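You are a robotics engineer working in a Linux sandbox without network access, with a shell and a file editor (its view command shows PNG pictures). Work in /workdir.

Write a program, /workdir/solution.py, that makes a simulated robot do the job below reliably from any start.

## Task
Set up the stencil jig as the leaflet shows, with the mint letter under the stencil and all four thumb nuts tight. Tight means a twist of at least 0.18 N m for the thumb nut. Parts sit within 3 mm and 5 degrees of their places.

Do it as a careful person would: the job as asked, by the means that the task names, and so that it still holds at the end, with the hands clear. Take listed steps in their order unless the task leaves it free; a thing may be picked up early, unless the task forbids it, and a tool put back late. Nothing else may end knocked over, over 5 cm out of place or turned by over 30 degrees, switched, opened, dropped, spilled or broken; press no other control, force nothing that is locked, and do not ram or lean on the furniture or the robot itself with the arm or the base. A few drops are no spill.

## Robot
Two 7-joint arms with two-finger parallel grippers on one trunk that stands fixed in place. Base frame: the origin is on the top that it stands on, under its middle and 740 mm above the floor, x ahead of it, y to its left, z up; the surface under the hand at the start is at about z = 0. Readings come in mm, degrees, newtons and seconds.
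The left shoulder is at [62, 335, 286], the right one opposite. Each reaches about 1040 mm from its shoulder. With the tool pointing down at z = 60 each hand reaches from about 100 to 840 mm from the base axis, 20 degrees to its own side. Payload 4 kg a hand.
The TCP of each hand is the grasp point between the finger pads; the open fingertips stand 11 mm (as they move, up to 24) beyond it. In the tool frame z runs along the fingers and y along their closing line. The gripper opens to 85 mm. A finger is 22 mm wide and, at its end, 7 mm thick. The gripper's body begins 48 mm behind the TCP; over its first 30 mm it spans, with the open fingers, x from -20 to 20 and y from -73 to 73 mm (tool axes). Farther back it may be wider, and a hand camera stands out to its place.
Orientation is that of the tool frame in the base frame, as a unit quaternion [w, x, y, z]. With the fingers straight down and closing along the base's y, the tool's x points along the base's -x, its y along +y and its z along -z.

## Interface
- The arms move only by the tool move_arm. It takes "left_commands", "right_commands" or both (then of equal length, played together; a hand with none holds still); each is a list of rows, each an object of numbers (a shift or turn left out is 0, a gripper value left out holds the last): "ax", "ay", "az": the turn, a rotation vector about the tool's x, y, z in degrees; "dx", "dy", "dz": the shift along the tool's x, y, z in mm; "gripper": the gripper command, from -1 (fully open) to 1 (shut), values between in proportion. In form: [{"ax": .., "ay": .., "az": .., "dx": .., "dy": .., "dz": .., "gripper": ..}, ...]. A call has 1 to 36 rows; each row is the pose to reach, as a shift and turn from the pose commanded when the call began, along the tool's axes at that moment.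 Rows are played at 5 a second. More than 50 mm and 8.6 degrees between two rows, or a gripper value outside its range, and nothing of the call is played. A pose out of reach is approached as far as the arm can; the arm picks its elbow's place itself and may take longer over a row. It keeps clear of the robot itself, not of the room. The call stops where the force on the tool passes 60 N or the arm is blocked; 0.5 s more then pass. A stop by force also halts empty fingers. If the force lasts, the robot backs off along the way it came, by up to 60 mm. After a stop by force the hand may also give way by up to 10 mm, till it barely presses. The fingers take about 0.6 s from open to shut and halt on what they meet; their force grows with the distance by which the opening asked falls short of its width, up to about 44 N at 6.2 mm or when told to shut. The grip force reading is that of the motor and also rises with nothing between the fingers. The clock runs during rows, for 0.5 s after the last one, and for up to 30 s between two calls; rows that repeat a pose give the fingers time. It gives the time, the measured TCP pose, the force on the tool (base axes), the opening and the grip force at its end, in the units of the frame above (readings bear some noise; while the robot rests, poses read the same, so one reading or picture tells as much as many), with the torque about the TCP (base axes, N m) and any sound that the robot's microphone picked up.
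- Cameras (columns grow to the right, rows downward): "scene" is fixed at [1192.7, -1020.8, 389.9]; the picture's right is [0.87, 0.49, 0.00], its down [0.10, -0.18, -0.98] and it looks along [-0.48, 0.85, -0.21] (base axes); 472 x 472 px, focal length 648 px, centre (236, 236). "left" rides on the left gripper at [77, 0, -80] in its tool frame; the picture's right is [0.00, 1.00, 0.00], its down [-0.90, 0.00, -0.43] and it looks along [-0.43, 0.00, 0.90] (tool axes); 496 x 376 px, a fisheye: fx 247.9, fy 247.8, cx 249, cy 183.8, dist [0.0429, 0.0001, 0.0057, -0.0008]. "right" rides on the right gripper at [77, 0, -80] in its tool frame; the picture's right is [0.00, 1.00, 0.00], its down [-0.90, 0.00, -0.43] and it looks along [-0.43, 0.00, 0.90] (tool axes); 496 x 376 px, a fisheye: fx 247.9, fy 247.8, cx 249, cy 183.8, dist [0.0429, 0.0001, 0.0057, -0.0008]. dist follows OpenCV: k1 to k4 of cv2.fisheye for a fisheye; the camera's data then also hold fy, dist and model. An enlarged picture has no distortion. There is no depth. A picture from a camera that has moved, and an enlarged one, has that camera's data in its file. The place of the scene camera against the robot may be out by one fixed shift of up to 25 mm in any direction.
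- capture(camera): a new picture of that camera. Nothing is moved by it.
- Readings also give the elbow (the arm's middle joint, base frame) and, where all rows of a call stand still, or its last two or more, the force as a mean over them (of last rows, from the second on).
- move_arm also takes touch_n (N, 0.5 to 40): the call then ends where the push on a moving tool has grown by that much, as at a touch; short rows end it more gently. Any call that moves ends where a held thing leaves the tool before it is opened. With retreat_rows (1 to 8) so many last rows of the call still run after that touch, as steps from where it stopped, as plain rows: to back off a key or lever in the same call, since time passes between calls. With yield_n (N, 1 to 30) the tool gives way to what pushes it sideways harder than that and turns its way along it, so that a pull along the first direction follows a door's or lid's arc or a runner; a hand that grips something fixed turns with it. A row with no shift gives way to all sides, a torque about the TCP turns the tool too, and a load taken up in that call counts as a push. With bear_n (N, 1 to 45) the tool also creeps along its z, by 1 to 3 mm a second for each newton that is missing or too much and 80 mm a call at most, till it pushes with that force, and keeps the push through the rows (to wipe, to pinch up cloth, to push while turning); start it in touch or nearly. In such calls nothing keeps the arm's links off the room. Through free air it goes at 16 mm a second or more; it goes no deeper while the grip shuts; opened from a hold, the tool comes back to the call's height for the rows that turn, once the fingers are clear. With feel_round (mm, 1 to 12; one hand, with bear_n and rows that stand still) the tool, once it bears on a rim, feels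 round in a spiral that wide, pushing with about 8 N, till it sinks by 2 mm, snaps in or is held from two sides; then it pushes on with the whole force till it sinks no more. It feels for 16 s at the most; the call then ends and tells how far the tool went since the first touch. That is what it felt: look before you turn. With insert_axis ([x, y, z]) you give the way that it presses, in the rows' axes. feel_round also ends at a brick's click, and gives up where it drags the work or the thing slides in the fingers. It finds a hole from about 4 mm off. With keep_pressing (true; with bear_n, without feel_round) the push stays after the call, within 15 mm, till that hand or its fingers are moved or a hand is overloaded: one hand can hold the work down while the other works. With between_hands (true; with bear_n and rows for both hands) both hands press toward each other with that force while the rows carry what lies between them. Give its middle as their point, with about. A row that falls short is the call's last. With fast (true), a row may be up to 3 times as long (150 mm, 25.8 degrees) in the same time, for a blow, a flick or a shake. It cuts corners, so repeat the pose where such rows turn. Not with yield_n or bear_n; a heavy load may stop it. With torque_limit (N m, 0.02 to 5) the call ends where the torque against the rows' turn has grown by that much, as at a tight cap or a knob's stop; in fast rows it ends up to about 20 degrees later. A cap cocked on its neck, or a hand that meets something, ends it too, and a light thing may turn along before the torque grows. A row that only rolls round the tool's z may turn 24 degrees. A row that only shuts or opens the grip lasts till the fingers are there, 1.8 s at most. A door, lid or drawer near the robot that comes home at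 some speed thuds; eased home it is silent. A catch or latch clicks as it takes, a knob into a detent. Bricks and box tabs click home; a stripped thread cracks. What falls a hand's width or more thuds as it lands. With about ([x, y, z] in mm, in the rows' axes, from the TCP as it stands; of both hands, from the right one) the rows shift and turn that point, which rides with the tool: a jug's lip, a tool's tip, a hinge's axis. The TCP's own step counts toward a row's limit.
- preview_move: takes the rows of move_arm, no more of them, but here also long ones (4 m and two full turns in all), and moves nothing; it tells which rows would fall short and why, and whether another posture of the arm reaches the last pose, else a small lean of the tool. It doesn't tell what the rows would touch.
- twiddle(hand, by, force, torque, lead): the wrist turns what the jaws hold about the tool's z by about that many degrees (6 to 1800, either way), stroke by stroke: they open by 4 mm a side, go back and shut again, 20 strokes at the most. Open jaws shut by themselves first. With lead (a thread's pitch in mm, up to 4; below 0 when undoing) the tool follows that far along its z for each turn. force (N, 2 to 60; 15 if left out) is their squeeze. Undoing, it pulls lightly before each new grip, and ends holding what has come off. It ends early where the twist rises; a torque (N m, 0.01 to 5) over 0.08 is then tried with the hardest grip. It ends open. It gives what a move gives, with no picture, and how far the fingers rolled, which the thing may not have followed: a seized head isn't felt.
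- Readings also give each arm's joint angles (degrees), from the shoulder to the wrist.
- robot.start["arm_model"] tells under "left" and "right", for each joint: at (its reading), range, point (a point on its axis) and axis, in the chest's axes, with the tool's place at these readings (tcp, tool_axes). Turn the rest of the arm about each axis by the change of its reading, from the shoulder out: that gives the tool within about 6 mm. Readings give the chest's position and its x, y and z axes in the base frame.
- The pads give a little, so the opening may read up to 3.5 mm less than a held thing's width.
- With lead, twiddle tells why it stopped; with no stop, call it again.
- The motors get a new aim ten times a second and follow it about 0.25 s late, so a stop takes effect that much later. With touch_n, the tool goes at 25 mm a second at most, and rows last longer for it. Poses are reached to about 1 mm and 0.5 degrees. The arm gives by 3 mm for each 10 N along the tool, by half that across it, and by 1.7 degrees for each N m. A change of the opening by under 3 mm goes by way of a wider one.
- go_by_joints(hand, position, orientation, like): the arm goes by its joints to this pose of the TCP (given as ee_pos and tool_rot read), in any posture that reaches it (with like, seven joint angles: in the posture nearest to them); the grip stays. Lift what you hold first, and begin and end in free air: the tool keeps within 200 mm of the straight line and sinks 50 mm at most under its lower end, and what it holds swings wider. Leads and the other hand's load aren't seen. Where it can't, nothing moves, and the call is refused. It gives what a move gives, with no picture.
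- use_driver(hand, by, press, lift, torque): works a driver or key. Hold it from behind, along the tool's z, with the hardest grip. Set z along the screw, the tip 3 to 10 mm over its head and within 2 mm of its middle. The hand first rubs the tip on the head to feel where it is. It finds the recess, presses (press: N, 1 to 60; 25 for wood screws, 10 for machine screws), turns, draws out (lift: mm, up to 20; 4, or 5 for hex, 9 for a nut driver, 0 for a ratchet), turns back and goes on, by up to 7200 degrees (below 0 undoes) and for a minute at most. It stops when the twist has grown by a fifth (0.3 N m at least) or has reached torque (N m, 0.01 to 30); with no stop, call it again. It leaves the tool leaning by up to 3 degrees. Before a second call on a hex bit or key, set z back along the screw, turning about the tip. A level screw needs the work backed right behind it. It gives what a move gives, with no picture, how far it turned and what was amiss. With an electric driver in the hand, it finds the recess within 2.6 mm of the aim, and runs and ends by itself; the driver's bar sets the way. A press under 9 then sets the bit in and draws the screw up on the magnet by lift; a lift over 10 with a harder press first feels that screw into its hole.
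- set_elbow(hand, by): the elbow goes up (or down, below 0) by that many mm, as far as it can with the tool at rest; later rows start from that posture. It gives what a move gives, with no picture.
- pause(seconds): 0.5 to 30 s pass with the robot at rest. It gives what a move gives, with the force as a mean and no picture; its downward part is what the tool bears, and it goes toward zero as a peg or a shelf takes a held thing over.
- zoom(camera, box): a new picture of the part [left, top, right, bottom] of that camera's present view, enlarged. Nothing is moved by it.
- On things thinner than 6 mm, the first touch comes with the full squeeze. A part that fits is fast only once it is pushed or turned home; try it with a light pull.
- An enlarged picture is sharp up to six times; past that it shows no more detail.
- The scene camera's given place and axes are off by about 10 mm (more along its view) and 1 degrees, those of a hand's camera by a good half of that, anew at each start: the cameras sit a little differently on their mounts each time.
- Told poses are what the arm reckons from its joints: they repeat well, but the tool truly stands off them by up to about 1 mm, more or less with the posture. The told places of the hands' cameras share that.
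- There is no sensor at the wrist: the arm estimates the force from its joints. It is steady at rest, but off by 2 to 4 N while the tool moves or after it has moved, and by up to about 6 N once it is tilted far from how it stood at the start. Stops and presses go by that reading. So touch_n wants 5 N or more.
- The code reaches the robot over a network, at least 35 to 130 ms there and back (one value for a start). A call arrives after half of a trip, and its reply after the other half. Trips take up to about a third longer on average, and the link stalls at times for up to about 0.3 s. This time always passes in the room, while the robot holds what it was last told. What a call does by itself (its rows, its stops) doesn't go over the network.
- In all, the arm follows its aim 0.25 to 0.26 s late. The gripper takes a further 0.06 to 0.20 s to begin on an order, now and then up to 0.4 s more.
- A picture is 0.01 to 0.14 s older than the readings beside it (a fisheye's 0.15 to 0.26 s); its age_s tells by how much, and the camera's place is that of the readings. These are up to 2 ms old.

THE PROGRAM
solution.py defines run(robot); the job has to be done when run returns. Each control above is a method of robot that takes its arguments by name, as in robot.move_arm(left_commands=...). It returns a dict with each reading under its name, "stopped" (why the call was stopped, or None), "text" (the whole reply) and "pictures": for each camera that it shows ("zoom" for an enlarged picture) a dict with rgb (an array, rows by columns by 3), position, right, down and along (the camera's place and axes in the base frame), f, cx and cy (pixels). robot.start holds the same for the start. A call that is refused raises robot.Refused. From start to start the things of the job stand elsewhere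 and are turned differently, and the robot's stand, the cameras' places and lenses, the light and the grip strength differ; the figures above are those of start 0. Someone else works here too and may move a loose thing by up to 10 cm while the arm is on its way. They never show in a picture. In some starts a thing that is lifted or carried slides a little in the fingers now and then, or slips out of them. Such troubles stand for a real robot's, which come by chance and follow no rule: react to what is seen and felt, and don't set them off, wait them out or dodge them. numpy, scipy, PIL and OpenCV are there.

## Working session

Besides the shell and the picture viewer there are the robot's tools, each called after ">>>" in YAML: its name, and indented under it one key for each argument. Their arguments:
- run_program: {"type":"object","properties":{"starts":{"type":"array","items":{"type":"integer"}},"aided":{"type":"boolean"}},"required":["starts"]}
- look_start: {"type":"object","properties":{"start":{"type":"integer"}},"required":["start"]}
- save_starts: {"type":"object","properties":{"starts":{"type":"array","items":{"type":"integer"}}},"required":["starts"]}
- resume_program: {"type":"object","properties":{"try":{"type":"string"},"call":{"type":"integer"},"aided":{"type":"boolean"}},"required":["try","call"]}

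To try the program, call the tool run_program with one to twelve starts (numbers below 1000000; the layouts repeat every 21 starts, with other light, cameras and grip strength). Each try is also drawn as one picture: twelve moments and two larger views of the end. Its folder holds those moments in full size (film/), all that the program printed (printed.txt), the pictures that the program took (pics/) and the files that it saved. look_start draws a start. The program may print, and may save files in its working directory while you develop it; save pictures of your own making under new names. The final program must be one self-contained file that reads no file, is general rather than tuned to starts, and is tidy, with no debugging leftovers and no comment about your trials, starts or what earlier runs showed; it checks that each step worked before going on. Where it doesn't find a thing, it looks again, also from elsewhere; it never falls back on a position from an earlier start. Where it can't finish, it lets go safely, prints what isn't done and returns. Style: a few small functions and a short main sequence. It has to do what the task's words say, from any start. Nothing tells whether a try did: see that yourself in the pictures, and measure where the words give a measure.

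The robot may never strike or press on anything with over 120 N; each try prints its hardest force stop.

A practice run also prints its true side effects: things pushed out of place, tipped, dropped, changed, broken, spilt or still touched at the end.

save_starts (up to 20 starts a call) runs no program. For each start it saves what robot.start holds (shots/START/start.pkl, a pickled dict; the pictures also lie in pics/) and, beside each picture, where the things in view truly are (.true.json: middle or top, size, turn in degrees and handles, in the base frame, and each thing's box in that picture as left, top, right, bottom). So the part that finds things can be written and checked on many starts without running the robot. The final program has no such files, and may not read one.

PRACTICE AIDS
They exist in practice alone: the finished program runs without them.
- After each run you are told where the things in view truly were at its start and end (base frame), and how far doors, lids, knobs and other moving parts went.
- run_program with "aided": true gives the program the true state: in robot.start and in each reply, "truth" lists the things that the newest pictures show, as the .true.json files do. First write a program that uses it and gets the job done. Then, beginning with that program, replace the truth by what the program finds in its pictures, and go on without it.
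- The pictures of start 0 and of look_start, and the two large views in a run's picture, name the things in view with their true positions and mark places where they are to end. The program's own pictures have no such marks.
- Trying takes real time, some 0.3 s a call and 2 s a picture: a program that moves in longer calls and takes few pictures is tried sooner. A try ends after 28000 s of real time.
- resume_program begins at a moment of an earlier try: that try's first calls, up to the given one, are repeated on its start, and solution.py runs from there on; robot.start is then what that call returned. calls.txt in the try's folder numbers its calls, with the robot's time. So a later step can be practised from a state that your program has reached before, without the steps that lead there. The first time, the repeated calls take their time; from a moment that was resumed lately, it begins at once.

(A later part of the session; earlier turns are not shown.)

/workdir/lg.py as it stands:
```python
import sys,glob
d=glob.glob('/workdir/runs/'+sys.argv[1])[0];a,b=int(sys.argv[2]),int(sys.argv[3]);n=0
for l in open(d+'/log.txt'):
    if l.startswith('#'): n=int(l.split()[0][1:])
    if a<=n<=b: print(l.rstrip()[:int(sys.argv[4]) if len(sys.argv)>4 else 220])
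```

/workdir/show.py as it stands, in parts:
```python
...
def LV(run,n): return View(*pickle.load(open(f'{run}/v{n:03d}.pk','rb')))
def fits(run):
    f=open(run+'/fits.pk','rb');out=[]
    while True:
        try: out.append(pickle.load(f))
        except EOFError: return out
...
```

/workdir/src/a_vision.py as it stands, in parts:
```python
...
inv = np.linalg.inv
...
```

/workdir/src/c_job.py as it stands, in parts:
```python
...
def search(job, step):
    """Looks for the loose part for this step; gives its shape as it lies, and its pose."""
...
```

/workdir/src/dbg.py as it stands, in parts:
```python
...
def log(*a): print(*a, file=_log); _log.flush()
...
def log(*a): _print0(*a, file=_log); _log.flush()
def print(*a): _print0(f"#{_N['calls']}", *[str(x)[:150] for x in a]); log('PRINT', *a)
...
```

```bash
cd /workdir; python3 lg.py 024_start125 64 84 260; echo; python3 lg.py 024_start116 213 221 260; echo;  python3 lg.py 024_start119 193 200 260
```

```text
#64 t109.7 l set_gap<do_next_step [387.6 69.8 53 -0 0.2 90.5] F [-0.2 0.3 1.9] T [0.06 -0.05 -0.07] gap 30.7 0.1
#65 t111.1 l check<do_next_step [387.9 69.9 97 -0 0.2 90.5] F [-0.1 -1.8 0.7] T [0.38 0.02 -0.1] gap 30.7 0.1
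    fit end stop inspect<inspect [66, 67] [388.73 69.92 41.37 0.15 -0.07 90] d [0.28 0.16 -0.63 0.05 -0.14 0.24] 0.98
    fit jig follow_jig<inspect [66, 67] [461.21 69.24 26 0 0 -0.21] d [0.32 -0.08 0 0 0 0.04] 0.98
  RESULT end stop [0.41 0.48 -0.63 0.05 -0.14 0.2] 0.7282696589952637
#68 t114.9 l travel<lookouts [500.1 99.1 289.3 -0 -0.1 -0] F [-0.5 0.9 -0.2] T [-0.1 -0.23 -0.19] gap 30.7 0.1
    fit jig follow_jig<lookouts [69] [460.96 69.4 26 0 0 -0.28] d [-0.25 0.16 0 0 0 -0.08] 1.0
    detect letter [69] () ['[465.97 -326.09 18 0 0 -24.55]']
#70 t119.4 l travel<park [480 459.9 289.6 0.1 -0.1 -0.1] F [-0.2 -0.8 0.8] T [0.26 -0.02 -0.07] gap 30.7 0.0
#71 t122.2 r travel<reach_round [465.5 -325.9 125.8 -0.1 0.1 -24.6] F [0.6 0.1 -0.2] T [0 0.04 -0.02] gap 52.1 0.0
    fit letter reach_round<pick [72] [464.86 -327.66 18 0 0 -24.81] d [-0.36 -1.89 0 0 0 -0.26] 0.38
PRINT Setback: the letter is no longer where it was.
#73 t125.5 r travel<find_jig [499.9 -0.5 289.4 0.1 0.1 -0.1] F [0 -0.7 0.8] T [0.17 -0.01 -0.06] gap 52.1 0.0
    detect jig [74] (0,) ['[459.7 69.84 26.34 -0.19 0.18 0.13]']
#75 t127.5 r travel<lookouts [500.1 39.5 290.1 0.1 0.1 -0.1] F [1 -0.4 -0.3] T [0.14 0.23 0.03] gap 52.1 0.0
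    fit jig follow_jig<lookouts [76] [459.51 70 26 0 0 0.13] d [-0.19 0.17 0 0 0 0] 1.0
    detect letter [76] (4,) ['[459.58 -340.86 20.92 -0.65 0.37 -25.09]']
    detect letter [76] (26,) ['[460.71 -337.49 24.11 -0.04 0.77 -25.27]']
#77 t135.6 r travel<examine [505.4 -341 165.5 0.2 -0 -25.1] F [-0.1 0 -0.8] T [0.05 -0.08 -0.11] gap 49.9 0.1
#79 t137.3 r travel<examine [444.6 -341.2 164.8 0.2 -0 -25.1] F [1.9 0.6 0.4] T [-0.02 0.39 -0.09] gap 49.9 0.0
    detect letter [78, 80] (4,) ['[458.02 -342.32 18.29 -0.36 -0.48 -24.82]']
    detect letter [78, 80] (26,) ['[458.02 -342.32 18.29 -0.37 -0.48 -24.82]']
    detect letter [78, 80] (44,) ['[458.02 -342.32 18.29 -0.37 -0.48 -24.82]']
PRINT EXAMINE letter [460 -341 21] -> ('[0 0]', '[458.02 -342.32 18.28 -0.36 -0.47 -24.82]')
#81 t144.7 r travel<reach_round [458.8 -342 125.9 -0.3 0.1 -25.1] F [1 0.6 -0.4] T [-0.03 0.04 -0.05] gap 52.1 0.1
    fit letter reach_round<pick [82] [457.91 -342.71 18 0 0 -24.84] d [0.07 -0.4 0 0 0 -0.02] 1.0
#83 t148.6 r reach_round<pick [457.9 -342.6 50.8 -0.3 0.1 -24.6] F [1.2 -0.1 1.4] T [0.06 0.15 0] gap 52.1 0.0 {'touch_n': 10}
    fit letter reach_round<pick [84] [457.87 -342.31 18 0 0 -24.87] d [-0.2 0.34 0 0 0 -0.03] 0.99

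#213 t498.5 r turn_nut<tighten [539.9 -92.3 85.2 -0 0.3 0.2] F [2.4 1.6 -0.3] T [-0.17 0.65 -0.06] gap 41.6 0.0
#214 t499.9 r check<do_next_step [539.8 -92.6 130.9 -0 0.3 0.2] F [0.2 2.6 0.5] T [-0.47 0.13 0.01] gap 41.6 0.1
    fit thumb nut inspect<inspect [215, 216] [539.31 -91.95 76.41 -0.06 -0.37 -0.04] d [0.03 -0.99 0.41 -0.06 -0.37 -0] 0.95
    fit jig follow_jig<inspect [215, 216] [459.6 -30.47 26 0 0 -0.27] d [0.27 -0.57 0 0 0 -0.23] 0.95
  RESULT thumb nut [0 -0.1 0.41 -0.06 -0.37 0.23] 0.22765536846306408
#217 t502.3 r travel<lookouts [499.5 -60.8 289.9 0 -0.2 0.2] F [0.8 1 -3.3] T [-0.01 0.17 -0.04] gap 41.6 0.1
    fit jig follow_jig<lookouts [218] [459.29 -30.61 26 0 0 -0.31] d [-0.3 -0.14 0 0 0 -0.04] 1.0
    detect thumb nut [218] () ['[656.73 52.94 19 0 0 0]', '[584.86 -236.8 19 0 0 0]', '[596.82 157.75 19 0 0 0]', '[174.89 234.04 19 0 0 0]']
#219 t505.8 r travel<park [480.8 -460.3 289.4 0.2 0.1 0.1] F [0.6 2.6 0.5] T [-0.32 0.32 0.09] gap 41.6 0.0
#220 t509.8 l travel<reach_round [215.2 235 123.7 -0.1 19.8 -0.1] F [-0.6 0.7 1.4] T [-0.06 -0.34 -0.01] gap 39.2 0.4
    fit thumb nut reach_round<pick [221] [173.03 223.5 19 0 0 0] d [-1.86 -10.55 0 0 0 0] 0.38
PRINT Setback: the thumb nut is no longer where it was.

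#193 t465.1 r check<do_next_step [540.5 -91.9 131.5 -0.2 0.2 -0.5] F [1 0.4 0] T [-0.18 0.2 0.13] gap 42.5 0.0
    fit thumb nut inspect<inspect [194, 195] [539.45 -91.17 76.14 0.07 -0.41 0.04] d [0.34 -0.73 0.14 0.07 -0.41 -0] 0.89
    fit jig follow_jig<inspect [194, 195] [459.41 -29.87 26 0 0 -0.15] d [0.35 -0.37 0 0 0 -0.19] 0.95
  RESULT thumb nut [0.2 -0.1 0.14 0.07 -0.41 0.19] 0.38761606029501994
#196 t467.6 r travel<lookouts [500.6 -59.4 290.5 -0.1 0.1 0] F [0.9 0 0.1] T [0.19 0.17 0.12] gap 42.0 0.0
    fit jig follow_jig<lookouts [197] [459.84 -30.03 26 0 0 -0.19] d [0.42 -0.16 0 0 0 -0.04] 1.0
    detect thumb nut [197] () ['[620.47 -125.62 19 0 0 0]', '[618.98 75.64 19 0 0 0]', '[560.33 228.7 19 0 0 0]', '[161.55 236.82 19 0 0 0]']
#198 t471.3 r travel<park [479.6 -459.6 291.2 -0.1 0.2 0] F [-0.5 1.4 0.9] T [-0.27 0.04 0.06] gap 42.0 0.0
#199 t475.1 l travel<reach_round [206.3 236.2 122 0 21.9 -0.2] F [-0.7 1.9 3.6] T [-0.55 -0.11 0.33] gap 39.1 0.2
    fit thumb nut reach_round<pick [200] [161.8 240.63 19 0 0 0] d [0.25 3.82 0 0 0 0] 0.25
PRINT Setback: the thumb nut is no longer where it was.
```

```bash
cd /workdir; python3 lg.py 024_start125 268 315 230
```

```text
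#268 t953.3 l travel<park [478.4 460.1 290.5 -0 0 0.3] F [1.3 -1.5 1.2] T [0.42 0.25 -0.01] gap 41.5 0.0
#269 t957.0 r travel<reach_round [647.8 -6.9 127.4 0.1 0.2 -0.2] F [1.1 -0.1 0] T [0.01 0.21 -0.08] gap 39.1 0.1
    fit thumb nut reach_round<pick [270] [644.45 -5.07 19 0 0 0] d [-2.97 2.17 0 0 0 0] 0.83
#271 t961.0 r reach_round<pick [644.4 -5.4 52.9 0.1 0.2 -0.2] F [2 0.6 1.2] T [-0.07 0.24 0.04] gap 39.1 0.2 {'touch_n': 10}
    fit thumb nut reach_round<pick [272] [644.79 -5.15 19 0 0 0] d [0.34 -0.08 0 0 0 0] 0.81
#273 t962.9 r reach_round<pick [644.9 -5.3 27.3 0.1 0.2 -0.2] F [1.5 1.1 0.8] T [-0.05 0.25 -0.01] gap 39.1 0.0 {'touch_n': 10}
#274 t964.0 r set_gap<pick [644.9 -5.3 27.4 0.1 0.2 -0.2] F [1.6 0.9 0.7] T [0.01 0.22 -0.02] gap 27.1 27.1
#275 t968.0 r travel<put [380.5 8.3 114.3 0 0.3 -0.7] F [0.8 0 0.9] T [-0.01 0.14 0.07] gap 27.1 26.8
    fit thumb nut inspect<inspect [276, 277] [380.24 9.11 106.15 0.64 -0.55 -0.69] d [-0.15 0.81 0.25 0.65 -0.66 0] 0.81
    fit jig follow_jig<inspect [276, 277] [461.37 69.18 26 0 0 -0.74] d [-0.03 0.6 0 0 0 -0.1] 0.96
#278 t969.5 r line_up<put [380.9 8.1 96.3 -0.7 1 -0.7] F [1.3 0.7 0.2] T [0.01 0.17 0.08] gap 27.1 26.7
    fit thumb nut inspect<inspect [279, 280] [380.62 8.78 87.85 0.36 -0.02 -0.69] d [0.08 -0.04 -0.29 0.41 -0.15 0] 0.81
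    fit jig follow_jig<inspect [279, 280] [461.34 69.23 26 0 0 -0.49] d [-0.03 0.05 0 0 0 0.25] 0.95
#281 t970.5 r finds_thread<put [381.4 3.5 96.2 -0.6 1 -0.8] F [1.3 0.3 0.5] T [0.01 0.21 0.02] gap 27.1 27.0
#282 t972.8 r lower<finds_thread [381.4 3.8 92.3 -0.7 1 -0.7] F [1.6 0.2 0.2] T [0.01 0.29 0.02] gap 27.1 26.8 {'touch_n': 9} ['stopped in row 8 (right hand): TOUCH']
#283 t974.1 r finds_thread<put [381.2 8.3 95.5 -0.6 1 -0.7] F [2.5 0.6 0.8] T [-0.04 0.36 0.05] gap 27.1 27.0
#284 t976.1 r lower<finds_thread [381 8.1 92.3 -0.7 1 -0.7] F [1.1 0.9 1.1] T [-0.17 0.17 -0.05] gap 27.1 26.9 {'touch_n': 9} ['stopped in row 7 (right hand): TOUCH']
#285 t977.1 r put<fetch [380.6 7.9 96.3 -0.6 1 -0.7] F [0.7 0.6 -1.7] T [-0.04 0.13 -0.09] gap 27.1 26.9
    fit thumb nut inspect<inspect [286, 287] [380.59 8.68 88.04 0.73 0.15 -0.69] d [0.27 0.09 0.19 0.25 0.17 -0] 0.82
    fit jig follow_jig<inspect [286, 287] [461.3 69.44 26 0 0 -0.42] d [-0.04 0.21 0 0 0 0.07] 0.95
#288 t978.2 r finds_thread<put [380.3 3.2 96.2 -0.6 1 -0.8] F [1.1 1.9 0] T [-0.28 0.21 -0.18] gap 27.1 26.6
#289 t980.3 r lower<finds_thread [380.2 3.4 92.3 -0.7 1 -0.7] F [0.8 0.9 1.2] T [-0.22 0.13 -0.1] gap 27.1 26.7 {'touch_n': 9} ['stopped in row 7 (right hand): TOUCH']
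#290 t981.7 r finds_thread<put [380.3 8.6 96.4 -0.8 0.5 -0.7] F [1.2 0.9 0] T [-0.09 0.17 -0.01] gap 27.1 26.8
#291 t983.7 r lower<finds_thread [379.9 8.2 92.1 -0.9 0.6 -0.7] F [0 0.1 0.3] T [-0.13 0.15 -0.13] gap 27.1 26.8 {'touch_n': 9} ['stopped in row 7 (right hand): TOUCH']
#292 t984.6 r put<fetch [380.4 8.4 96.5 -0.7 1.2 -0.8] F [0.9 0.4 0.1] T [-0.01 0.14 -0.05] gap 27.1 26.9
    fit thumb nut inspect<inspect [293, 294] [379.4 9.36 88.15 0.73 -0.18 -0.81] d [-0.98 0.18 -0.09 0.12 -0.45 -0] 0.81
    fit jig follow_jig<inspect [293, 294] [460.83 69.63 26 0 0 -0.27] d [-0.47 0.2 0 0 0 0.14] 0.97
#295 t986.1 r line_up<put [382.3 8.7 96.5 -1.1 1.3 -0.2] F [-0.3 1.6 0.3] T [-0.14 -0.08 -0.05] gap 27.1 27.2
    fit thumb nut inspect<inspect [296, 297] [381.18 9.52 88.37 0.35 -0.04 -0.23] d [-0.1 -0.06 0.22 0.07 0.02 -0] 0.81
    fit jig follow_jig<inspect [296, 297] [460.47 69.61 26 0 0 -0.19] d [-0.36 -0.03 0 0 0 0.09] 0.95
#298 t987.6 r line_up<put [382.8 8.4 96.4 -1.6 1.3 -0.2] F [1.1 0.9 0.2] T [0.03 0.2 0.07] gap 27.1 26.9
    fit thumb nut inspect<inspect [299, 300] [381.6 9.04 88.09 -0.03 -0.06 -0.22] d [-0.08 -0.12 -0.18 0.08 -0.02 -0] 0.81
    fit jig follow_jig<inspect [299, 300] [459.96 69.61 26 0 0 -0.12] d [-0.51 0 0 0 0 0.07] 0.97
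#301 t988.7 r finds_thread<put [382.3 3.5 95.9 -1.6 1.3 -0.2] F [1.5 1.6 -0.6] T [-0.17 0.19 0.05] gap 27.1 26.8
#302 t990.8 r lower<finds_thread [382.3 3.8 92.2 -1.6 1.3 -0.2] F [1.4 -0.7 0.7] T [0.07 0.13 -0.04] gap 27.1 26.8 {'touch_n': 9} ['stopped in row 8 (right hand): TOUCH']
#303 t992.2 r finds_thread<put [382.9 8.1 96.2 -1.6 1.3 -0.2] F [2.3 0.8 1.3] T [-0.21 0.27 -0.04] gap 27.1 26.7
#304 t994.3 r lower<finds_thread [382.9 8.3 92.3 -1.6 1.3 -0.2] F [0.2 1.5 1.9] T [-0.25 0.01 0] gap 27.1 26.6 {'touch_n': 9} ['stopped in row 8 (right hand): TOUCH']
#305 t995.3 r put<fetch [382.9 7.9 96.4 -1.6 1.3 -0.2] F [0.3 2.1 1.1] T [-0.31 -0.05 -0.14] gap 27.1 26.8
    fit thumb nut inspect<inspect [306, 307] [381.96 8.8 88.3 -0.04 -0.06 -0.22] d [0.26 0.26 0.21 -0.01 -0 -0] 0.83
    fit jig follow_jig<inspect [306, 307] [459.54 69.54 26 0 0 -0.08] d [-0.42 -0.07 0 0 0 0.03] 0.97
#308 t996.8 r line_up<put [378.8 8 96.2 -1.6 1.3 -0.2] F [1.2 1.6 0.7] T [-0.24 0.03 -0.05] gap 27.1 26.9
    fit thumb nut inspect<inspect [309, 310] [377.98 8.42 88.22 -0.09 0.12 -0.22] d [0.12 -0.48 0.13 -0.05 0.19 0] 0.81
    fit jig follow_jig<inspect [309, 310] [459.27 69.45 26 0 0 -0.05] d [-0.27 -0.1 0 0 0 0.03] 0.97
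#311 t997.8 r finds_thread<put [378.3 3 96 -1.6 1.3 -0.2] F [0.9 2.2 0.4] T [-0.36 0.17 -0.06] gap 27.1 26.7
#312 t999.9 r lower<finds_thread [378.7 3.7 92.3 -1.6 1.3 -0.2] F [0.9 0.7 1.7] T [-0.17 0.18 -0.07] gap 27.1 26.7 {'touch_n': 9} ['stopped in row 7 (right hand): TOUCH']
#313 t1001.2 r finds_thread<put [379.3 7.4 95.9 -1.6 1.3 -0.2] F [1.8 -0.2 0.8] T [0.1 0.1 -0.12] gap 27.1 26.8
#314 t1002.7 r lower<finds_thread [379.3 7.3 91.1 -1.6 1.3 -0.2] F [1.2 0.4 0.1] T [0.08 0.14 -0.01] gap 27.1 27.2 {'touch_n': 9} ['stopped in row 5 (right hand): TOUCH']
#315 t1063.9 r turn_nut<<genexpr> [379.3 7.4 89.9 -1.2 1.2 -90] F [0.9 0.8 0.6] T [-0.19 0.12 -0.02] gap 41.5 0.0 {'by': 810, 'torque': 0.25, 'lead': 1.0} ['fingers rolled: 810.0', 'strokes: 6']
```

```bash
cd /workdir; for d in runs/023* runs/024*; do echo -n "$(basename $d) "; grep "fit jig calibrate" $d/log.txt | sed -n '2p;4p' | sed -E 's/.*\] (\[[^]]*\]) d .*\] (.*)/\1 \2/' | tr '\n' ' '; grep "follow_jig<lookouts" $d/log.txt | head -1 | sed -E 's/.*\] (\[[^]]*\]) d .*\] (.*)/\1 \2/'; done; grep -n "fit jig\|travel<lookouts\|travel<put" runs/024_start125/log.txt | cut -c1-130 | sed -n '1,200p' | awk 'NR>4' | head -70
```

```text
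023_start111 [460.56 -130.39 26 0 0 -0.04] 0.99 [459.67 -129.17 26 0 0 -0.14] 1.0 [459.67 -129.34 26 0 0 -0.07] 1.0
023_start118 [460.23 -29.94 26 0 0 -0.03] 1.0 [459.8 -30.36 26 0 0 0.01] 1.0 [460.18 -30.16 26 0 0 0.08] 1.0
023_start121 [460.93 -130.22 26 0 0 0.03] 0.99 [460.31 -129.35 26 0 0 -0.04] 1.0 [460.53 -129.28 26 0 0 -0.07] 1.0
023_start123 [459.48 69.47 26 0 0 0.12] 0.99 [462 70.62 26 0 0 -0.04] 0.99 [461.51 70.57 26 0 0 -0.07] 1.0
024_start105 [459.56 68.7 26 0 0 -0.05] 1.0 [459.18 72.31 26 0 0 0.13] 0.99 [459.71 72.78 26 0 0 0.07] 1.0
024_start106 [460.04 68.76 26 0 0 0.13] 1.0 [457.22 69.62 26 0 0 0.06] 1.0 [457.4 69.47 26 0 0 0.11] 1.0
024_start107 [461.43 -30.22 26 0 0 -0.08] 1.0 [459.96 -30.05 26 0 0 -0.11] 1.0 [460.28 -29.69 26 0 0 -0.11] 0.99
024_start108 [459.79 -29.62 26 0 0 0.05] 0.99 [460.16 -30.13 26 0 0 -0.06] 1.0 [460.52 -30.13 26 0 0 -0.06] 1.0
024_start109 [460.43 70.46 26 0 0 0.34] 1.0 [461.5 69.91 26 0 0 -0.07] 0.99 [461.66 70.35 26 0 0 -0.15] 1.0
024_start112 [459.66 -29.79 26 0 0 0.06] 1.0 [460.91 -30.34 26 0 0 0.02] 1.0 [461.01 -30.47 26 0 0 0.06] 1.0
024_start114 [460.6 70.38 26 0 0 0.11] 1.0 [460.31 69.54 26 0 0 -0.01] 1.0 [460.77 69.66 26 0 0 -0.04] 1.0
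024_start116 [459.81 -29.93 26 0 0 0.02] 1.0 [461.05 -30.35 26 0 0 -0.1] 1.0 [461.28 -29.67 26 0 0 -0.06] 1.0
024_start119 [459.27 -29.44 26 0 0 -0.02] 1.0 [461.1 -29.47 26 0 0 -0.29] 1.0 [461.09 -29.1 26 0 0 -0.2] 1.0
024_start120 [459.93 -31.25 26 0 0 -0.23] 0.99 [460.09 -30.83 26 0 0 -0.01] 1.0 [460.5 -30.32 26 0 0 -0.06] 1.0
024_start124 [461.45 70.33 26 0 0 0.16] 1.0 [460.74 68.88 26 0 0 0.15] 1.0 [461.28 68.92 26 0 0 0.16] 1.0
024_start125 [459.12 70.09 26 0 0 0.08] 1.0 [460.96 69.24 26 0 0 -0.2] 1.0 [461.06 69.77 26 0 0 -0.73] 1.0
24:#30 t59.5 l travel<lookouts [499.9 98.7 290 0.1 -0 -0.1] F [0.7 0.2 0.3] T [-0.09 0.02 -0.03] gap 85.2 0.1  
25:    fit jig follow_jig<lookouts [31] [461.06 69.77 26 0 0 -0.73] d [0.1 0.52 0 0 0 -0.54] 1.0
33:#38 t77.2 l travel<put [532.4 68.3 113.4 -0.2 -0.1 88.9] F [-0.9 0.7 0.7] T [0.07 -0.19 -0.05] gap 22.1 26.8  
35:    fit jig follow_jig<inspect [39, 40] [461.22 70.32 26 0 0 -0.29] d [0.15 0.55 0 0 0 0.45] 0.96
38:    fit jig follow_jig<inspect [42, 43] [460.99 69.62 26 0 0 -0.21] d [-0.23 -0.7 0 0 0 0.08] 0.96
43:    fit jig follow_jig<inspect [47, 48] [461.07 69.59 26 0 0 -0.19] d [0.08 -0.03 0 0 0 0.01] 0.98
45:#49 t87.6 l travel<lookouts [499.7 99.5 290.3 0.2 -0.2 0.1] F [0.6 -1.2 0.5] T [0.31 0.06 -0.08] gap 30.7 0.0  
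46:    fit jig follow_jig<lookouts [50] [460.88 69.43 26 0 0 -0.28] d [-0.19 -0.16 0 0 0 -0.09] 1.0
54:#57 t104.2 l travel<put [389.1 69 115 0 0.2 89.5] F [0.1 -0.9 0.2] T [0.17 -0.19 0.05] gap 22.1 27.0  
56:    fit jig follow_jig<inspect [58, 59] [460.9 69.49 26 0 0 -0.21] d [0.02 0.06 0 0 0 0.07] 0.96
59:    fit jig follow_jig<inspect [61, 62] [460.89 69.32 26 0 0 -0.24] d [-0.01 -0.17 0 0 0 -0.03] 0.95
64:    fit jig follow_jig<inspect [66, 67] [461.21 69.24 26 0 0 -0.21] d [0.32 -0.08 0 0 0 0.04] 0.98
66:#68 t114.9 l travel<lookouts [500.1 99.1 289.3 -0 -0.1 -0] F [-0.5 0.9 -0.2] T [-0.1 -0.23 -0.19] gap 30.7 0.1  
67:    fit jig follow_jig<lookouts [69] [460.96 69.4 26 0 0 -0.28] d [-0.25 0.16 0 0 0 -0.08] 1.0
75:#75 t127.5 r travel<lookouts [500.1 39.5 290.1 0.1 0.1 -0.1] F [1 -0.4 -0.3] T [0.14 0.23 0.03] gap 52.1 0.0  
76:    fit jig follow_jig<lookouts [76] [459.51 70 26 0 0 0.13] d [-0.19 0.17 0 0 0 0] 1.0
91:#87 t157.3 r travel<put [459.8 69.7 112.5 0.3 0.1 0.1] F [1.8 -0.4 -1.3] T [0.14 0.14 -0.03] gap 40.1 26.7  
93:    fit jig follow_jig<inspect [88, 89] [458.63 70.19 26 0 0 0.12] d [-0.88 0.19 0 0 0 -0.01] 1.0
96:    fit jig follow_jig<inspect [91, 92] [458.54 70.32 26 0 0 0.16] d [-0.09 0.13 0 0 0 0.04] 0.99
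99:    fit jig follow_jig<inspect [94, 95] [458.81 70.16 26 0 0 0.17] d [0.27 -0.16 0 0 0 0.01] 0.99
104:    fit jig follow_jig<inspect [99, 100] [458.81 70.25 26 0 0 0.15] d [0 0.08 0 0 0 -0.02] 0.99
106:#101 t168.0 r travel<lookouts [499.3 39.7 290.5 0.1 -0.3 0.2] F [1.1 0.2 -1.1] T [0.03 0.11 -0.05] gap 49.2 0.2  
107:    fit jig follow_jig<lookouts [102] [459.59 70.08 26 0 0 0.12] d [0.78 -0.17 0 0 0 -0.03] 0.99
116:#110 t186.8 l travel<put [449.8 9.2 114.1 -0.2 0.1 0] F [-0.9 0.4 -0.8] T [0 -0.02 0.01] gap 30.0 27.1  
118:    fit jig follow_jig<inspect [111, 112] [460.98 69.12 26 0 0 -0.17] d [1.38 -0.97 0 0 0 -0.29] 0.99
121:    fit jig follow_jig<inspect [114, 115] [461.02 68.98 26 0 0 -0.19] d [0.05 -0.14 0 0 0 -0.02] 0.98
126:    fit jig follow_jig<inspect [119, 120] [460.55 68.95 26 0 0 -0.2] d [-0.47 -0.03 0 0 0 -0.01] 1.0
128:#121 t197.6 l travel<lookouts [500.1 99.9 289.1 0.1 -0.1 -0.1] F [-0.2 -0.8 1.8] T [0.14 -0.14 -0.23] gap 39.1 0.1  
129:    fit jig follow_jig<lookouts [122] [460.87 69.56 26 0 0 -0.22] d [0.31 0.6 0 0 0 -0.02] 1.0
137:#129 t213.1 l travel<put [451.2 130.1 114 0 0.1 -0.3] F [0.4 -0.9 -0.7] T [0.27 0.08 -0.09] gap 30.0 27.0  
139:    fit jig follow_jig<inspect [130, 131] [460.57 69.26 26 0 0 -0.19] d [-0.29 -0.29 0 0 0 0.03] 1.0
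142:    fit jig follow_jig<inspect [133, 134] [460.85 69.15 26 0 0 -0.21] d [0.28 -0.11 0 0 0 -0.02] 0.98
147:    fit jig follow_jig<inspect [138, 139] [460.54 69.22 26 0 0 -0.21] d [-0.31 0.07 0 0 0 0] 0.99
149:#140 t223.6 l travel<lookouts [499.5 99 290.2 -0 0.1 0.2] F [0.7 0.4 -0.1] T [0.08 -0.06 0.11] gap 39.1 0.1  
150:    fit jig follow_jig<lookouts [141] [461.32 69.36 26 0 0 -0.27] d [0.78 0.14 0 0 0 -0.05] 1.0
159:#149 t241.1 r travel<put [475.6 6.9 113.8 0.2 -0.5 -0.1] F [0.1 0.2 -1.4] T [0.12 -0.06 -0.14] gap 28.1 26.6  
161:    fit jig follow_jig<inspect [150, 151] [458.45 70.41 26 0 0 0.15] d [-2.88 1.04 0 0 0 0.41] 1.0
164:    fit jig follow_jig<inspect [153, 154] [458.58 70.8 26 0 0 0.12] d [0.13 0.39 0 0 0 -0.03] 1.0
167:    fit jig follow_jig<inspect [156, 157] [458.48 70.58 26 0 0 0.15] d [-0.1 -0.22 0 0 0 0.04] 1.0
170:    fit jig follow_jig<inspect [159, 160] [458.51 70.62 26 0 0 0.14] d [0.03 0.05 0 0 0 -0.01] 1.0
173:    fit jig follow_jig<inspect [162, 163] [458.7 70.67 26 0 0 0.13] d [0.19 0.05 0 0 0 -0.01] 1.0
178:    fit jig follow_jig<inspect [167, 168] [458.35 70.51 26 0 0 0.15] d [-0.35 -0.16 0 0 0 0.02] 1.0
180:#169 t254.7 r travel<lookouts [499.4 40.9 291.1 -0.5 -0.1 -0.2] F [0.9 0.8 0.7] T [-0.05 0.03 -0.06] gap 37.2 0.1  
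181:    fit jig follow_jig<lookouts [170] [459.63 69.99 26 0 0 0.18] d [1.28 -0.52 0 0 0 0.03] 0.99
189:#177 t268.0 r travel<put [539.3 8.8 113.5 -0 0 0.3] F [1.1 0 -0.7] T [0.01 0.21 -0.05] gap 28.1 27.1  
191:    fit jig follow_jig<inspect [178, 179] [458.39 69.94 26 0 0 0.17] d [-1.24 -0.04 0 0 0 -0.01] 0.95
194:    fit jig follow_jig<inspect [181, 182] [457.97 70.79 26 0 0 -0.05] d [-0.42 0.84 0 0 0 -0.22] 0.93
211:    fit jig follow_jig<inspect [198, 199] [458.68 69.16 26 0 0 -0.43] d [0.72 -1.63 0 0 0 -0.37] 0.97
213:#200 t489.3 r travel<lookouts [500.3 39.4 290.2 0.2 0.1 0.2] F [1.8 0.2 -1] T [0.13 0.28 -0.02] gap 42.0 0.1  
214:    fit jig follow_jig<lookouts [201] [459.78 69.12 26 0 0 -0.28] d [1.1 -0.03 0 0 0 0.15] 0.99
223:#209 t506.9 l travel<put [380 130.9 113 0.1 -0 -0.2] F [-0.9 -1.8 0.5] T [0.26 0.01 0] gap 27.6 26.4  
225:    fit jig follow_jig<inspect [210, 211] [461.36 68.05 26 0 0 -0.64] d [1.59 -1.06 0 0 0 -0.36] 1.0
228:    fit jig follow_jig<inspect [213, 214] [461.23 67.91 26 0 0 -0.7] d [-0.13 -0.14 0 0 0 -0.06] 0.96
245:    fit jig follow_jig<inspect [230, 231] [460.58 68.3 26 0 0 -0.58] d [-0.65 0.38 0 0 0 0.12] 1.0
247:#232 t716.6 l travel<lookouts [500.8 98.5 289.6 -0.2 0.2 -0.1] F [1.3 -0.8 0.9] T [0.2 0.19 -0.19] gap 41.5 0.0  
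248:    fit jig follow_jig<lookouts [233] [461.08 68.84 26 0 0 -0.63] d [0.49 0.54 0 0 0 -0.05] 1.0
256:#240 t729.3 l travel<put [541 128.6 112.9 0 0.1 -0.5] F [-0.4 -0.9 0] T [0.17 -0.09 0.08] gap 27.6 26.9  
258:    fit jig follow_jig<inspect [241, 242] [459.86 68.65 26 0 0 -0.4] d [-1.21 -0.21 0 0 0 0.23] 0.94
261:    fit jig follow_jig<inspect [244, 245] [459.84 68.48 26 0 0 -0.54] d [-0.02 -0.16 0 0 0 -0.14] 0.93
264:    fit jig follow_jig<inspect [247, 248] [459.83 68.8 26 0 0 -0.6] d [-0.01 0.32 0 0 0 -0.06] 0.93
281:    fit jig follow_jig<inspect [264, 265] [459.86 68.48 26 0 0 -0.54] d [0.03 -0.32 0 0 0 0.07] 0.97
283:#266 t949.9 l travel<lookouts [500.2 98.2 290 -0.1 -0.1 -0.1] F [-0.6 0.2 1.6] T [0.15 -0.11 -0.13] gap 41.5 0.0  
284:    fit jig follow_jig<lookouts [267] [461.4 68.58 26 0 0 -0.63] d [1.54 0.11 0 0 0 -0.1] 1.0
293:#275 t968.0 r travel<put [380.5 8.3 114.3 0 0.3 -0.7] F [0.8 0 0.9] T [-0.01 0.14 0.07] gap 27.1 26.8  
295:    fit jig follow_jig<inspect [276, 277] [461.37 69.18 26 0 0 -0.74] d [-0.03 0.6 0 0 0 -0.1] 0.96
298:    fit jig follow_jig<inspect [279, 280] [461.34 69.23 26 0 0 -0.49] d [-0.03 0.05 0 0 0 0.25] 0.95
305:    fit jig follow_jig<inspect [286, 287] [461.3 69.44 26 0 0 -0.42] d [-0.04 0.21 0 0 0 0.07] 0.95
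312:    fit jig follow_jig<inspect [293, 294] [460.83 69.63 26 0 0 -0.27] d [-0.47 0.2 0 0 0 0.14] 0.97
315:    fit jig follow_jig<inspect [296, 297] [460.47 69.61 26 0 0 -0.19] d [-0.36 -0.03 0 0 0 0.09] 0.95
318:    fit jig follow_jig<inspect [299, 300] [459.96 69.61 26 0 0 -0.12] d [-0.51 0 0 0 0 0.07] 0.97
```

```bash
cd /workdir; cat show.py; python3 show.py 024_start125 279 280 267
```

```text
import sys,pickle,glob
sys.path.insert(0,'/workdir/src')
from a_vision import *
import a_vision
from PIL import Image
np.set_printoptions(suppress=True,precision=2,linewidth=170)
PARTS={p.name:p for p in vars(a_vision).values() if isinstance(p,Part)}
def LV(run,n): return View(*pickle.load(open(f'{run}/v{n:03d}.pk','rb')))
def fits(run):
    f=open(run+'/fits.pk','rb');out=[]
    while True:
        try: out.append(pickle.load(f))
        except EOFError: return out
def draw(v,items,tag='',k=1):
    im=cv2.resize(v.rgb.astype(np.uint8),None,fx=k,fy=k,interpolation=cv2.INTER_CUBIC)
    for part,p in items:
        X=apply(p,part.points)
        for (u,w),s in zip((v.project(X)+.5)*k-.5,v.shows(X)):
            if abs(u)<5e3 and abs(w)<5e3: cv2.circle(im,(int(u*8),int(w*8)),7,(0,255,0) if s else (255,0,255),-1,cv2.LINE_AA,3)
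    cv2.putText(im,str(tag),(4,16),0,.6,(255,255,0),2);return im
def sheet(ims,cols=4,out='/workdir/v/a.png'):
    w=max(i.shape[1] for i in ims);h=max(i.shape[0] for i in ims);cols=min(cols,len(ims))
    M=Image.new('RGB',(w*cols,h*((len(ims)+cols-1)//cols)))
    for i,im in enumerate(ims): M.paste(Image.fromarray(im),((i%cols)*w,(i//cols)*h))
    M.save(out)
if __name__=='__main__':
    run=glob.glob('/workdir/runs/'+sys.argv[1])[0];F=fits(run);ims=[]
    for n in map(int,sys.argv[2:]):
        it={f[0]:f[3] for f in F if n in f[1]}
        ims.append(draw(LV(run,n),[(PARTS[k],p) for k,p in it.items()],n))
    sheet(ims)
```

View /workdir/v/a.png

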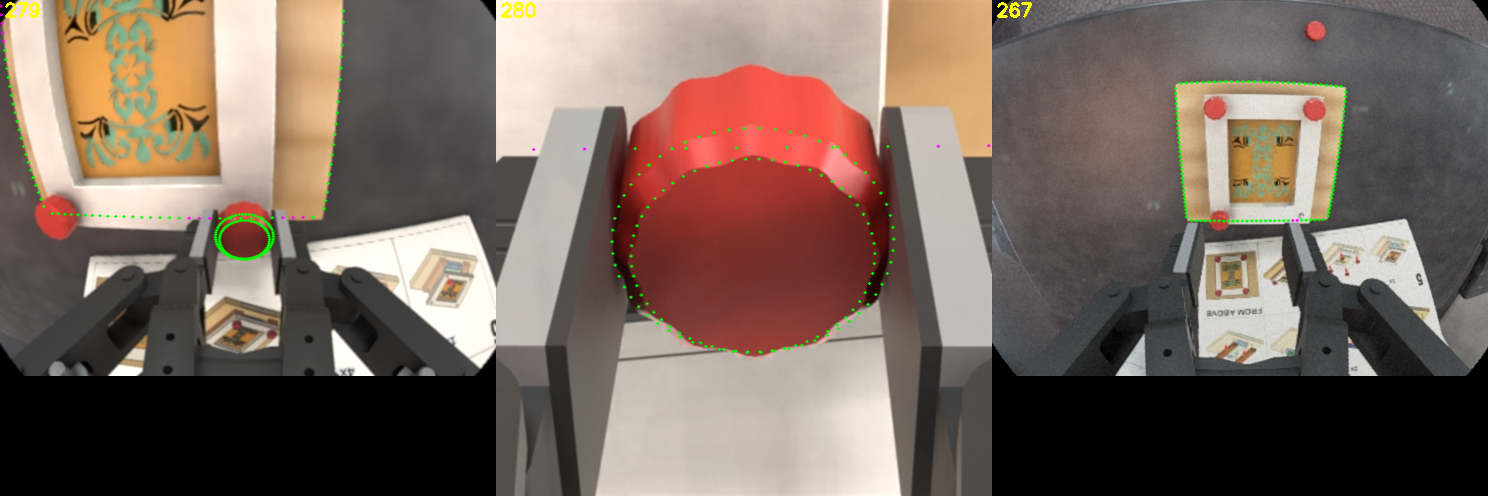

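```bash
cd /workdir; grep -n "travel<put" runs/024_start120/log.txt | cut -c1-80 | tail -4; python3 lg.py 024_start120 236 268 200 | grep -v "finds_thread<put"; echo; grep -n "travel<put" runs/024_start106/log.txt | cut -c1-80 | tail -4;
```

```text
177:#170 t242.7 r travel<put [539.6 -92.5 113.4 0.1 0.2 -0] F [-1.8 -0.5 0.4] T 
214:#205 t482.8 l travel<put [380.8 30.2 113.1 -0.2 0 -0.3] F [0 1.1 0.1] T [-0.
247:#236 t706.0 l travel<put [540.6 30.2 114.9 -0.2 0 -0.1] F [-0.9 -0.2 1] T [0
294:#281 t955.1 r travel<put [380.2 -92.2 114 -0.2 -0.2 -0] F [-1.3 -0.2 0.7] T 
#236 t706.0 l travel<put [540.6 30.2 114.9 -0.2 0 -0.1] F [-0.9 -0.2 1] T [0.1 -0.08 0.01] gap 27.5 31.5
    fit thumb nut inspect<inspect [237, 238] [541.99 30.26 107.5 -0.26 -0.44 -0.11] d [0.97 0.1 1.1 -0.03 -0.44 0] 0.8
    fit jig follow_jig<inspect [237, 238] [459.82 -30.84 26 0 0 -0.28] d [-0.57 -0.13 0 0 0 -0.08] 0.94
#239 t707.4 l line_up<put [538.9 29.6 94.9 0.1 0.3 -0.5] F [-1.3 -0.2 0.5] T [-0.02 -0.12 0.04] gap 27.5 32.1
    fit thumb nut inspect<inspect [240, 241] [540.29 29.9 88.52 0.12 -0.6 -0.46] d [0.04 0.2 1.03 0.04 -0.51 -0] 0.8
    fit jig follow_jig<inspect [240, 241] [458.76 -30.55 26 0 0 -0.44] d [-1.06 0.29 0 0 0 -0.17] 0.9
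#242 t708.9 l line_up<put [537.5 29.5 94 -0.3 0.7 -0.5] F [-0.1 0.3 0.7] T [0.01 0.02 0.03] gap 27.5 31.5
    fit thumb nut inspect<inspect [243, 244] [539.33 29.39 87.73 -0.27 -0.53 -0.45] d [0.48 -0.36 0.11 0.07 -0.27 -0] 0.8
    fit jig follow_jig<inspect [243, 244] [459.24 -30.93 26 0 0 -0.51] d [0.48 -0.38 0 0 0 -0.06] 0.92
#246 t711.9 l lower<finds_thread [537.9 25 91.8 0.1 1 -0.5] F [-1.2 -0.9 0.4] T [0.09 -0.19 0.07] gap 27.5 31.5 {'touch_n': 9} ['stopped in row 7 (left hand): TOUCH']
#248 t715.4 l lower<finds_thread [537.7 29.7 91.7 0.1 1.1 -0.5] F [-0.8 0.6 0.8] T [-0.01 0.03 0.15] gap 27.3 31.5 {'touch_n': 9} ['stopped in row 8 (left hand): TOUCH']
#249 t716.4 l put<fetch [537.5 29.8 93.8 -0.3 0.7 -0.5] F [0.5 -0.6 -1.6] T [0.13 0.04 0.14] gap 27.3 31.7
    fit thumb nut inspect<inspect [250, 251] [540.93 29.64 87.13 -0.35 -3.68 -0.45] d [1.59 -0.03 -0.41 -0.07 -3.15 -0] 0.8
    fit jig follow_jig<inspect [250, 251] [459.1 -31.17 26 0 0 -0.06] d [-0.13 -0.25 0 0 0 0.44] 0.9
#252 t717.8 l line_up<put [536.2 30.5 94.7 -0.2 4.4 -0.2] F [0 1.8 0.9] T [-0.27 -0.02 0.08] gap 27.3 31.5
    fit thumb nut inspect<inspect [253, 254] [539.09 30.16 88.02 -0.23 -0.35 -0.22] d [-0.11 -0.2 0.2 -0.01 -0.34 -0] 0.8
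    fit jig follow_jig<inspect [253, 254] [458.83 -31.21 26 0 0 -0.01] d [-0.27 -0.04 0 0 0 0.06] 0.91
#256 t721.0 l lower<finds_thread [535.6 25.4 91.6 -0.2 4.4 -0.2] F [-0.8 -0.3 1.7] T [-0.01 -0.03 0.06] gap 27.3 31.3 {'touch_n': 9} ['stopped in row 7 (left hand): TOUCH']
#258 t724.6 l lower<finds_thread [536.4 30.1 89.2 0.1 4.1 -0.2] F [0.8 0.4 1.4] T [-0.02 -0.06 0.06] gap 27.3 31.9 {'touch_n': 9} ['stopped in row 9 (left hand): TOUCH']
#259 t786.3 l turn_nut<<genexpr> [540.2 30.1 86.8 0.1 4.1 -89.8] F [0.1 -0.3 1.3] T [0.06 0 0.1] gap 41.2 0.1 {'by': 810, 'torque': 0.25, 'lead': 1.0} ['fingers rolled: 810.0', 'strokes: 6']
#260 t789.3 l turn_nut<<genexpr> [540.5 30 86.3 0.1 -0.3 0] F [-1.3 -0.9 0.4] T [-0.01 -0.18 0.13] gap 41.2 0.1
#261 t849.9 l turn_nut<<genexpr> [539.7 30.7 83.5 -0 0.2 -89.6] F [0 -1 -1] T [0.2 -0.04 0.01] gap 41.2 0.1 {'by': 810, 'torque': 0.25, 'lead': 1.0} ['fingers rolled: 810.0', 'strokes: 6']
#262 t852.9 l turn_nut<<genexpr> [538.6 30.5 85.9 -0.2 0 -0.3] F [0.8 0.3 1.9] T [-0.09 0.05 0.01] gap 41.2 0.0
#263 t897.4 l turn_nut<<genexpr> [539.1 29.9 84.7 0.2 -0.1 -154] F [-0.9 1.4 -0.8] T [-0.27 -0.22 -0.06] gap 41.2 0.0 {'by': 810, 'torque': 0.25, 'lead': 1.0} ['fingers rolled: 541.0', 'strokes: 5', '
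#264 t901.9 l turn_nut<<genexpr> [538.5 28.8 85.2 0.3 0 0] F [0.4 -0.4 -0.5] T [0.08 -0.04 0.03] gap 41.2 0.1
#265 t913.7 l turn_nut<tighten [538.8 30 85.1 0.2 -0.1 -10.6] F [-1.1 -0.3 0.6] T [0.05 -0.18 0.05] gap 41.2 0.1 {'by': 60, 'torque': 0.4, 'lead': 1.0} ['fingers rolled: 2.0', 'strokes: 2', 'stopped: 
#266 t914.6 l turn_nut<tighten [538.5 29.8 84.9 0.2 -0.1 0.2] F [-1.1 -0.5 0.4] T [0 -0.21 0.04] gap 41.2 0.0
#267 t931.3 l turn_nut<tighten [538.7 30.4 84.9 -0.1 -0.5 -70.1] F [0.1 0.8 0] T [-0.09 0.01 0.1] gap 41.6 0.0 {'by': 60, 'torque': 0.4, 'lead': 1.0} ['fingers rolled: 60.0', 'strokes: 3']
#268 t933.6 l turn_nut<tighten [538.5 29.9 85.2 -0.1 -0.2 -0.1] F [-1.6 0.4 -0.9] T [-0.05 -0.33 0] gap 41.6 0.0

208:#190 t323.1 r travel<put [540.1 7.7 114.3 -0.1 0.2 0.1] F [-1.7 1.1 0.5] T [
242:#222 t570.2 l travel<put [380.5 129.5 113.4 0 0.1 -0.1] F [0.5 0.4 0] T [-0.
275:#253 t817.8 l travel<put [537.7 129.5 113.6 0.1 0.1 -0.2] F [-1.8 1 -0.1] T 
309:#285 t1047.0 r travel<put [378.7 7.9 114.1 -0.1 -0.1 -0.1] F [-0.4 0.2 -0.1]
```

```bash
cd /workdir; cat > nutstat.py <<'E'
import sys,glob,re,pickle
sys.path.insert(0,'/workdir')
from show import *
for run in sorted(sum([glob.glob('/workdir/runs/'+a+'*') for a in sys.argv[1:]],[])):
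    F={tuple(f[1]):f for f in fits(run) if f[0]=='thumb nut'}
    out=[];cur=None
    for l in open(run+'/log.txt'):
        if 'travel<put' in l or 'travel<carry' in l: cur=[l.split()[2]];out.append(cur)
        m=re.search(r'fit thumb nut inspect\S+ \[(\d+), (\d+)\]',l)
        if m and cur is not None:
            k=tuple(map(int,m.groups()));f=F[k];v=LV(run,k[0])
            if v.gap>33: continue
            if len(cur)==1: g=inv(v.tool)@f[2];cur.append('g(%.1f %.1f)'%(g[0,3],g[2,3]))
            h=inv(v.tool)@f[3];cur.append('(%.1f %.1f)'%(h[0,3],h[2,3]))
        if 'lower<finds' in l: cur.append(re.search(r'\[\S+ \S+ (\S+)',l).group(1))
    print(run[-8:])
    for c in out:
        if len(c)>1: print('   ',' '.join(c))
E
export OMP_NUM_THREADS=1 OPENBLAS_NUM_THREADS=1; python3 nutstat.py 023 024
```

```text
start111
    r g(0.4 7.8) (0.4 7.3) (0.5 6.9) 90.9 88.7
    l g(0.3 8.0) (1.1 7.1) (1.4 6.9) (1.3 7.0) 91.5 89.5
    r g(-0.4 8.0) (0.1 7.9) (0.6 7.5) (0.3 7.3) 91.8 89.6
    r g(-0.6 7.7) (0.1 7.4) (0.3 7.3) 91.9 89.8
start118
    r g(0.3 7.7) (1.0 7.1) (0.9 7.3) (0.8 7.3) 91.7 89.4
    l g(-0.3 7.7) (0.7 7.9) (0.2 7.8) (0.1 7.5) 91.6 89.5
    r g(-0.0 8.0) (-0.0 8.0) (0.1 7.7) 91.9 89.5
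    r g(-0.1 8.2) (0.4 7.7) (0.4 7.8) 92.1 90
start121
    r g(0.6 7.3) (1.3 7.3) (1.4 6.8) 91.3 89
    l g(-0.3 8.6) (0.5 7.7) (0.6 7.2) (0.6 7.2) 92.1 90
    r g(0.5 8.1) (0.5 7.5) (1.0 7.6) (1.2 7.7) 91.8 90
    r g(-0.8 8.2) (0.6 7.8) (0.3 7.3) 92 90.2
start123
    r g(0.2 7.9) (0.6 7.7) (0.5 7.6) (0.7 7.5) 91.8 89.2
    l g(-0.1 7.9) (0.6 7.1) (0.6 6.9) 91.5 89.3
    l g(-0.1 7.5) (0.1 6.6) (0.3 6.6) 91.2 89.1
    l g(0.1 8.2) (0.7 7.3) (0.8 7.5) 92.1 89.9
start105
    r g(-0.5 7.6) (-0.2 7.3) (-0.1 7.4) 91.4 89.3
    l g(-0.0 7.6) (-0.0 8.0) (0.0 8.2) 91.7 89.8
    l g(0.5 7.8) (0.6 8.1) (0.7 8.1) (0.7 8.1) (0.1 8.1) 91.8 89.7
    r g(0.4 8.3) (1.2 8.0) (0.8 7.9) 92.3 90.1
start106
    r g(0.5 8.0) (1.1 7.5) (1.1 7.3) 92 90
    l g(0.4 7.2) (0.7 6.8) (0.3 6.9) 91.6 90.1
    l g(-0.0 7.5) (0.2 7.2) (0.2 6.6) 91.5 89.2
    r g(-0.9 8.0) (-0.4 7.2) (-0.3 7.1) (-0.3 7.2) 91.7 89.7
start107
    r g(0.2 7.8) (0.3 7.6) (0.2 7.4) 91.5 89.6
    l g(-0.3 8.3) (0.0 8.0) (0.4 7.9) 92.2 90
    l g(0.0 7.6) (0.7 7.2) (0.2 7.4) 91.3 89.2
    r g(-0.3 8.1) (0.4 7.7) (0.7 7.4) 92.2 90.1
start108
    r g(-0.2 7.5) (0.2 6.8) (0.8 6.9) 91.5 89.4
    l g(-0.1 8.3) (0.5 7.5) (0.7 7.4) 92 89.8
    l g(-0.5 8.3) (0.5 7.3) (0.2 7.1) (0.3 7.1) (0.6 7.1) 91.9 89.6
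    r g(0.7 7.9) (1.0 7.4) (1.4 6.8) 91.9 89.5
start109
    r g(0.4 7.1) (0.9 6.6) (1.2 6.4) (1.0 6.3) 91.3 89
    l g(0.1 7.6) (0.3 7.5) (0.3 7.4) (0.7 7.4) 91.8 89.3
    l g(0.2 7.7) (0.7 7.8) (0.4 7.7) (0.6 7.6) 91.5 89.4
    r g(0.3 8.3) (1.2 7.2) (1.4 7.4) (1.3 7.6) 92.2 90.2
start112
    r g(0.4 7.4) (2.2 6.5) (2.2 6.1) 91.5 89.3
    l g(-0.6 7.6) (0.3 6.7) (0.5 6.4) (0.6 6.2) 91.3 89.2
    l g(-0.0 8.2) (1.1 7.0) (1.3 6.6) 92.2 89.9
    r g(0.6 8.0) (1.7 7.0) (1.9 6.9) 91.5 89.1
start114
    r g(0.3 7.6) (0.8 6.9) (1.2 6.5) (1.3 6.2) 91.8 89.4
    l g(1.0 7.7) (1.3 7.4) (1.3 7.2) 91.5 89.1
    l g(-0.4 7.8) (0.3 7.4) (0.4 7.2) 91.7 89.6
    r g(0.3 7.9) (0.4 7.5) (0.3 7.2) 91.9 89.7
start116
    r g(-0.4 7.8) (0.2 6.5) (0.6 6.5) 91.8 89.5
    l g(0.2 7.5) (0.9 6.4) (1.1 6.6) (0.9 6.4) 91.3 89.2
    l g(-0.3 7.6) (0.3 7.0) (0.7 6.0) (0.7 6.5) 91.4 89.4
    r g(0.7 7.5) (1.3 6.7) (1.7 6.3) (1.9 6.0) (2.0 6.4) 91.8 89.4
start119
    r g(0.8 7.6) (1.5 6.7) (1.9 6.5) 91.4 89.1
    r g(-0.6 8.4) (0.1 8.1) (-0.1 7.9) 92 89.7
    l g(-0.5 7.9) (0.3 7.3) (0.5 7.1) 91.7 89.4
    l g(0.4 7.9) (0.3 6.9) (0.5 6.9) (0.5 6.8) (0.6 6.8) 91.8 89.4
start120
    r g(-0.1 7.1) (0.4 6.4) (0.1 6.8) (-0.0 6.3) 91.2 89.1
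    l g(0.3 7.2) (1.4 5.9) (1.6 5.7) 91.1 88.7
    l g(0.4 8.5) (1.4 7.4) (1.4 6.4) (1.9 6.3) 91.8 91.7 (3.5 6.6) (3.4 6.4) 91.6 89.2
    r g(0.2 7.9) (0.2 7.6) (0.6 7.4) 91.8 89.6
start124
    r g(0.3 8.1) (0.5 8.1) (0.6 8.0) (0.9 7.9) 92 89.8
    l g(-0.2 7.6) (0.1 7.2) (0.3 7.2) 91.5 89.4
    l g(-0.0 7.8) (-0.2 8.1) (-0.2 8.3) 91.8 89.4
    l g(-0.1 7.7) (0.0 7.6) (-0.1 7.3) (-0.0 7.4) 91.2 89.3
start125
    r g(0.1 8.0) (1.0 7.2) (1.2 7.0) 91.6 89.5
    l g(-0.4 7.5) (0.8 6.7) (0.8 6.5) 91.2 89.1
    l g(0.4 7.3) (0.7 6.4) (1.1 6.3) (1.1 6.2) 91.3 89.2
    r g(-0.1 8.4) (-0.2 8.2) (-0.1 8.4) 92.3 92.3 (0.1 8.3) 92.3 92.1 (-0.8 8.4) (-0.9 8.1) (-1.0 8.3) 92.2 92.3 (-0.8 8.1) (-0.6 8.0) 92.3 91.1
```

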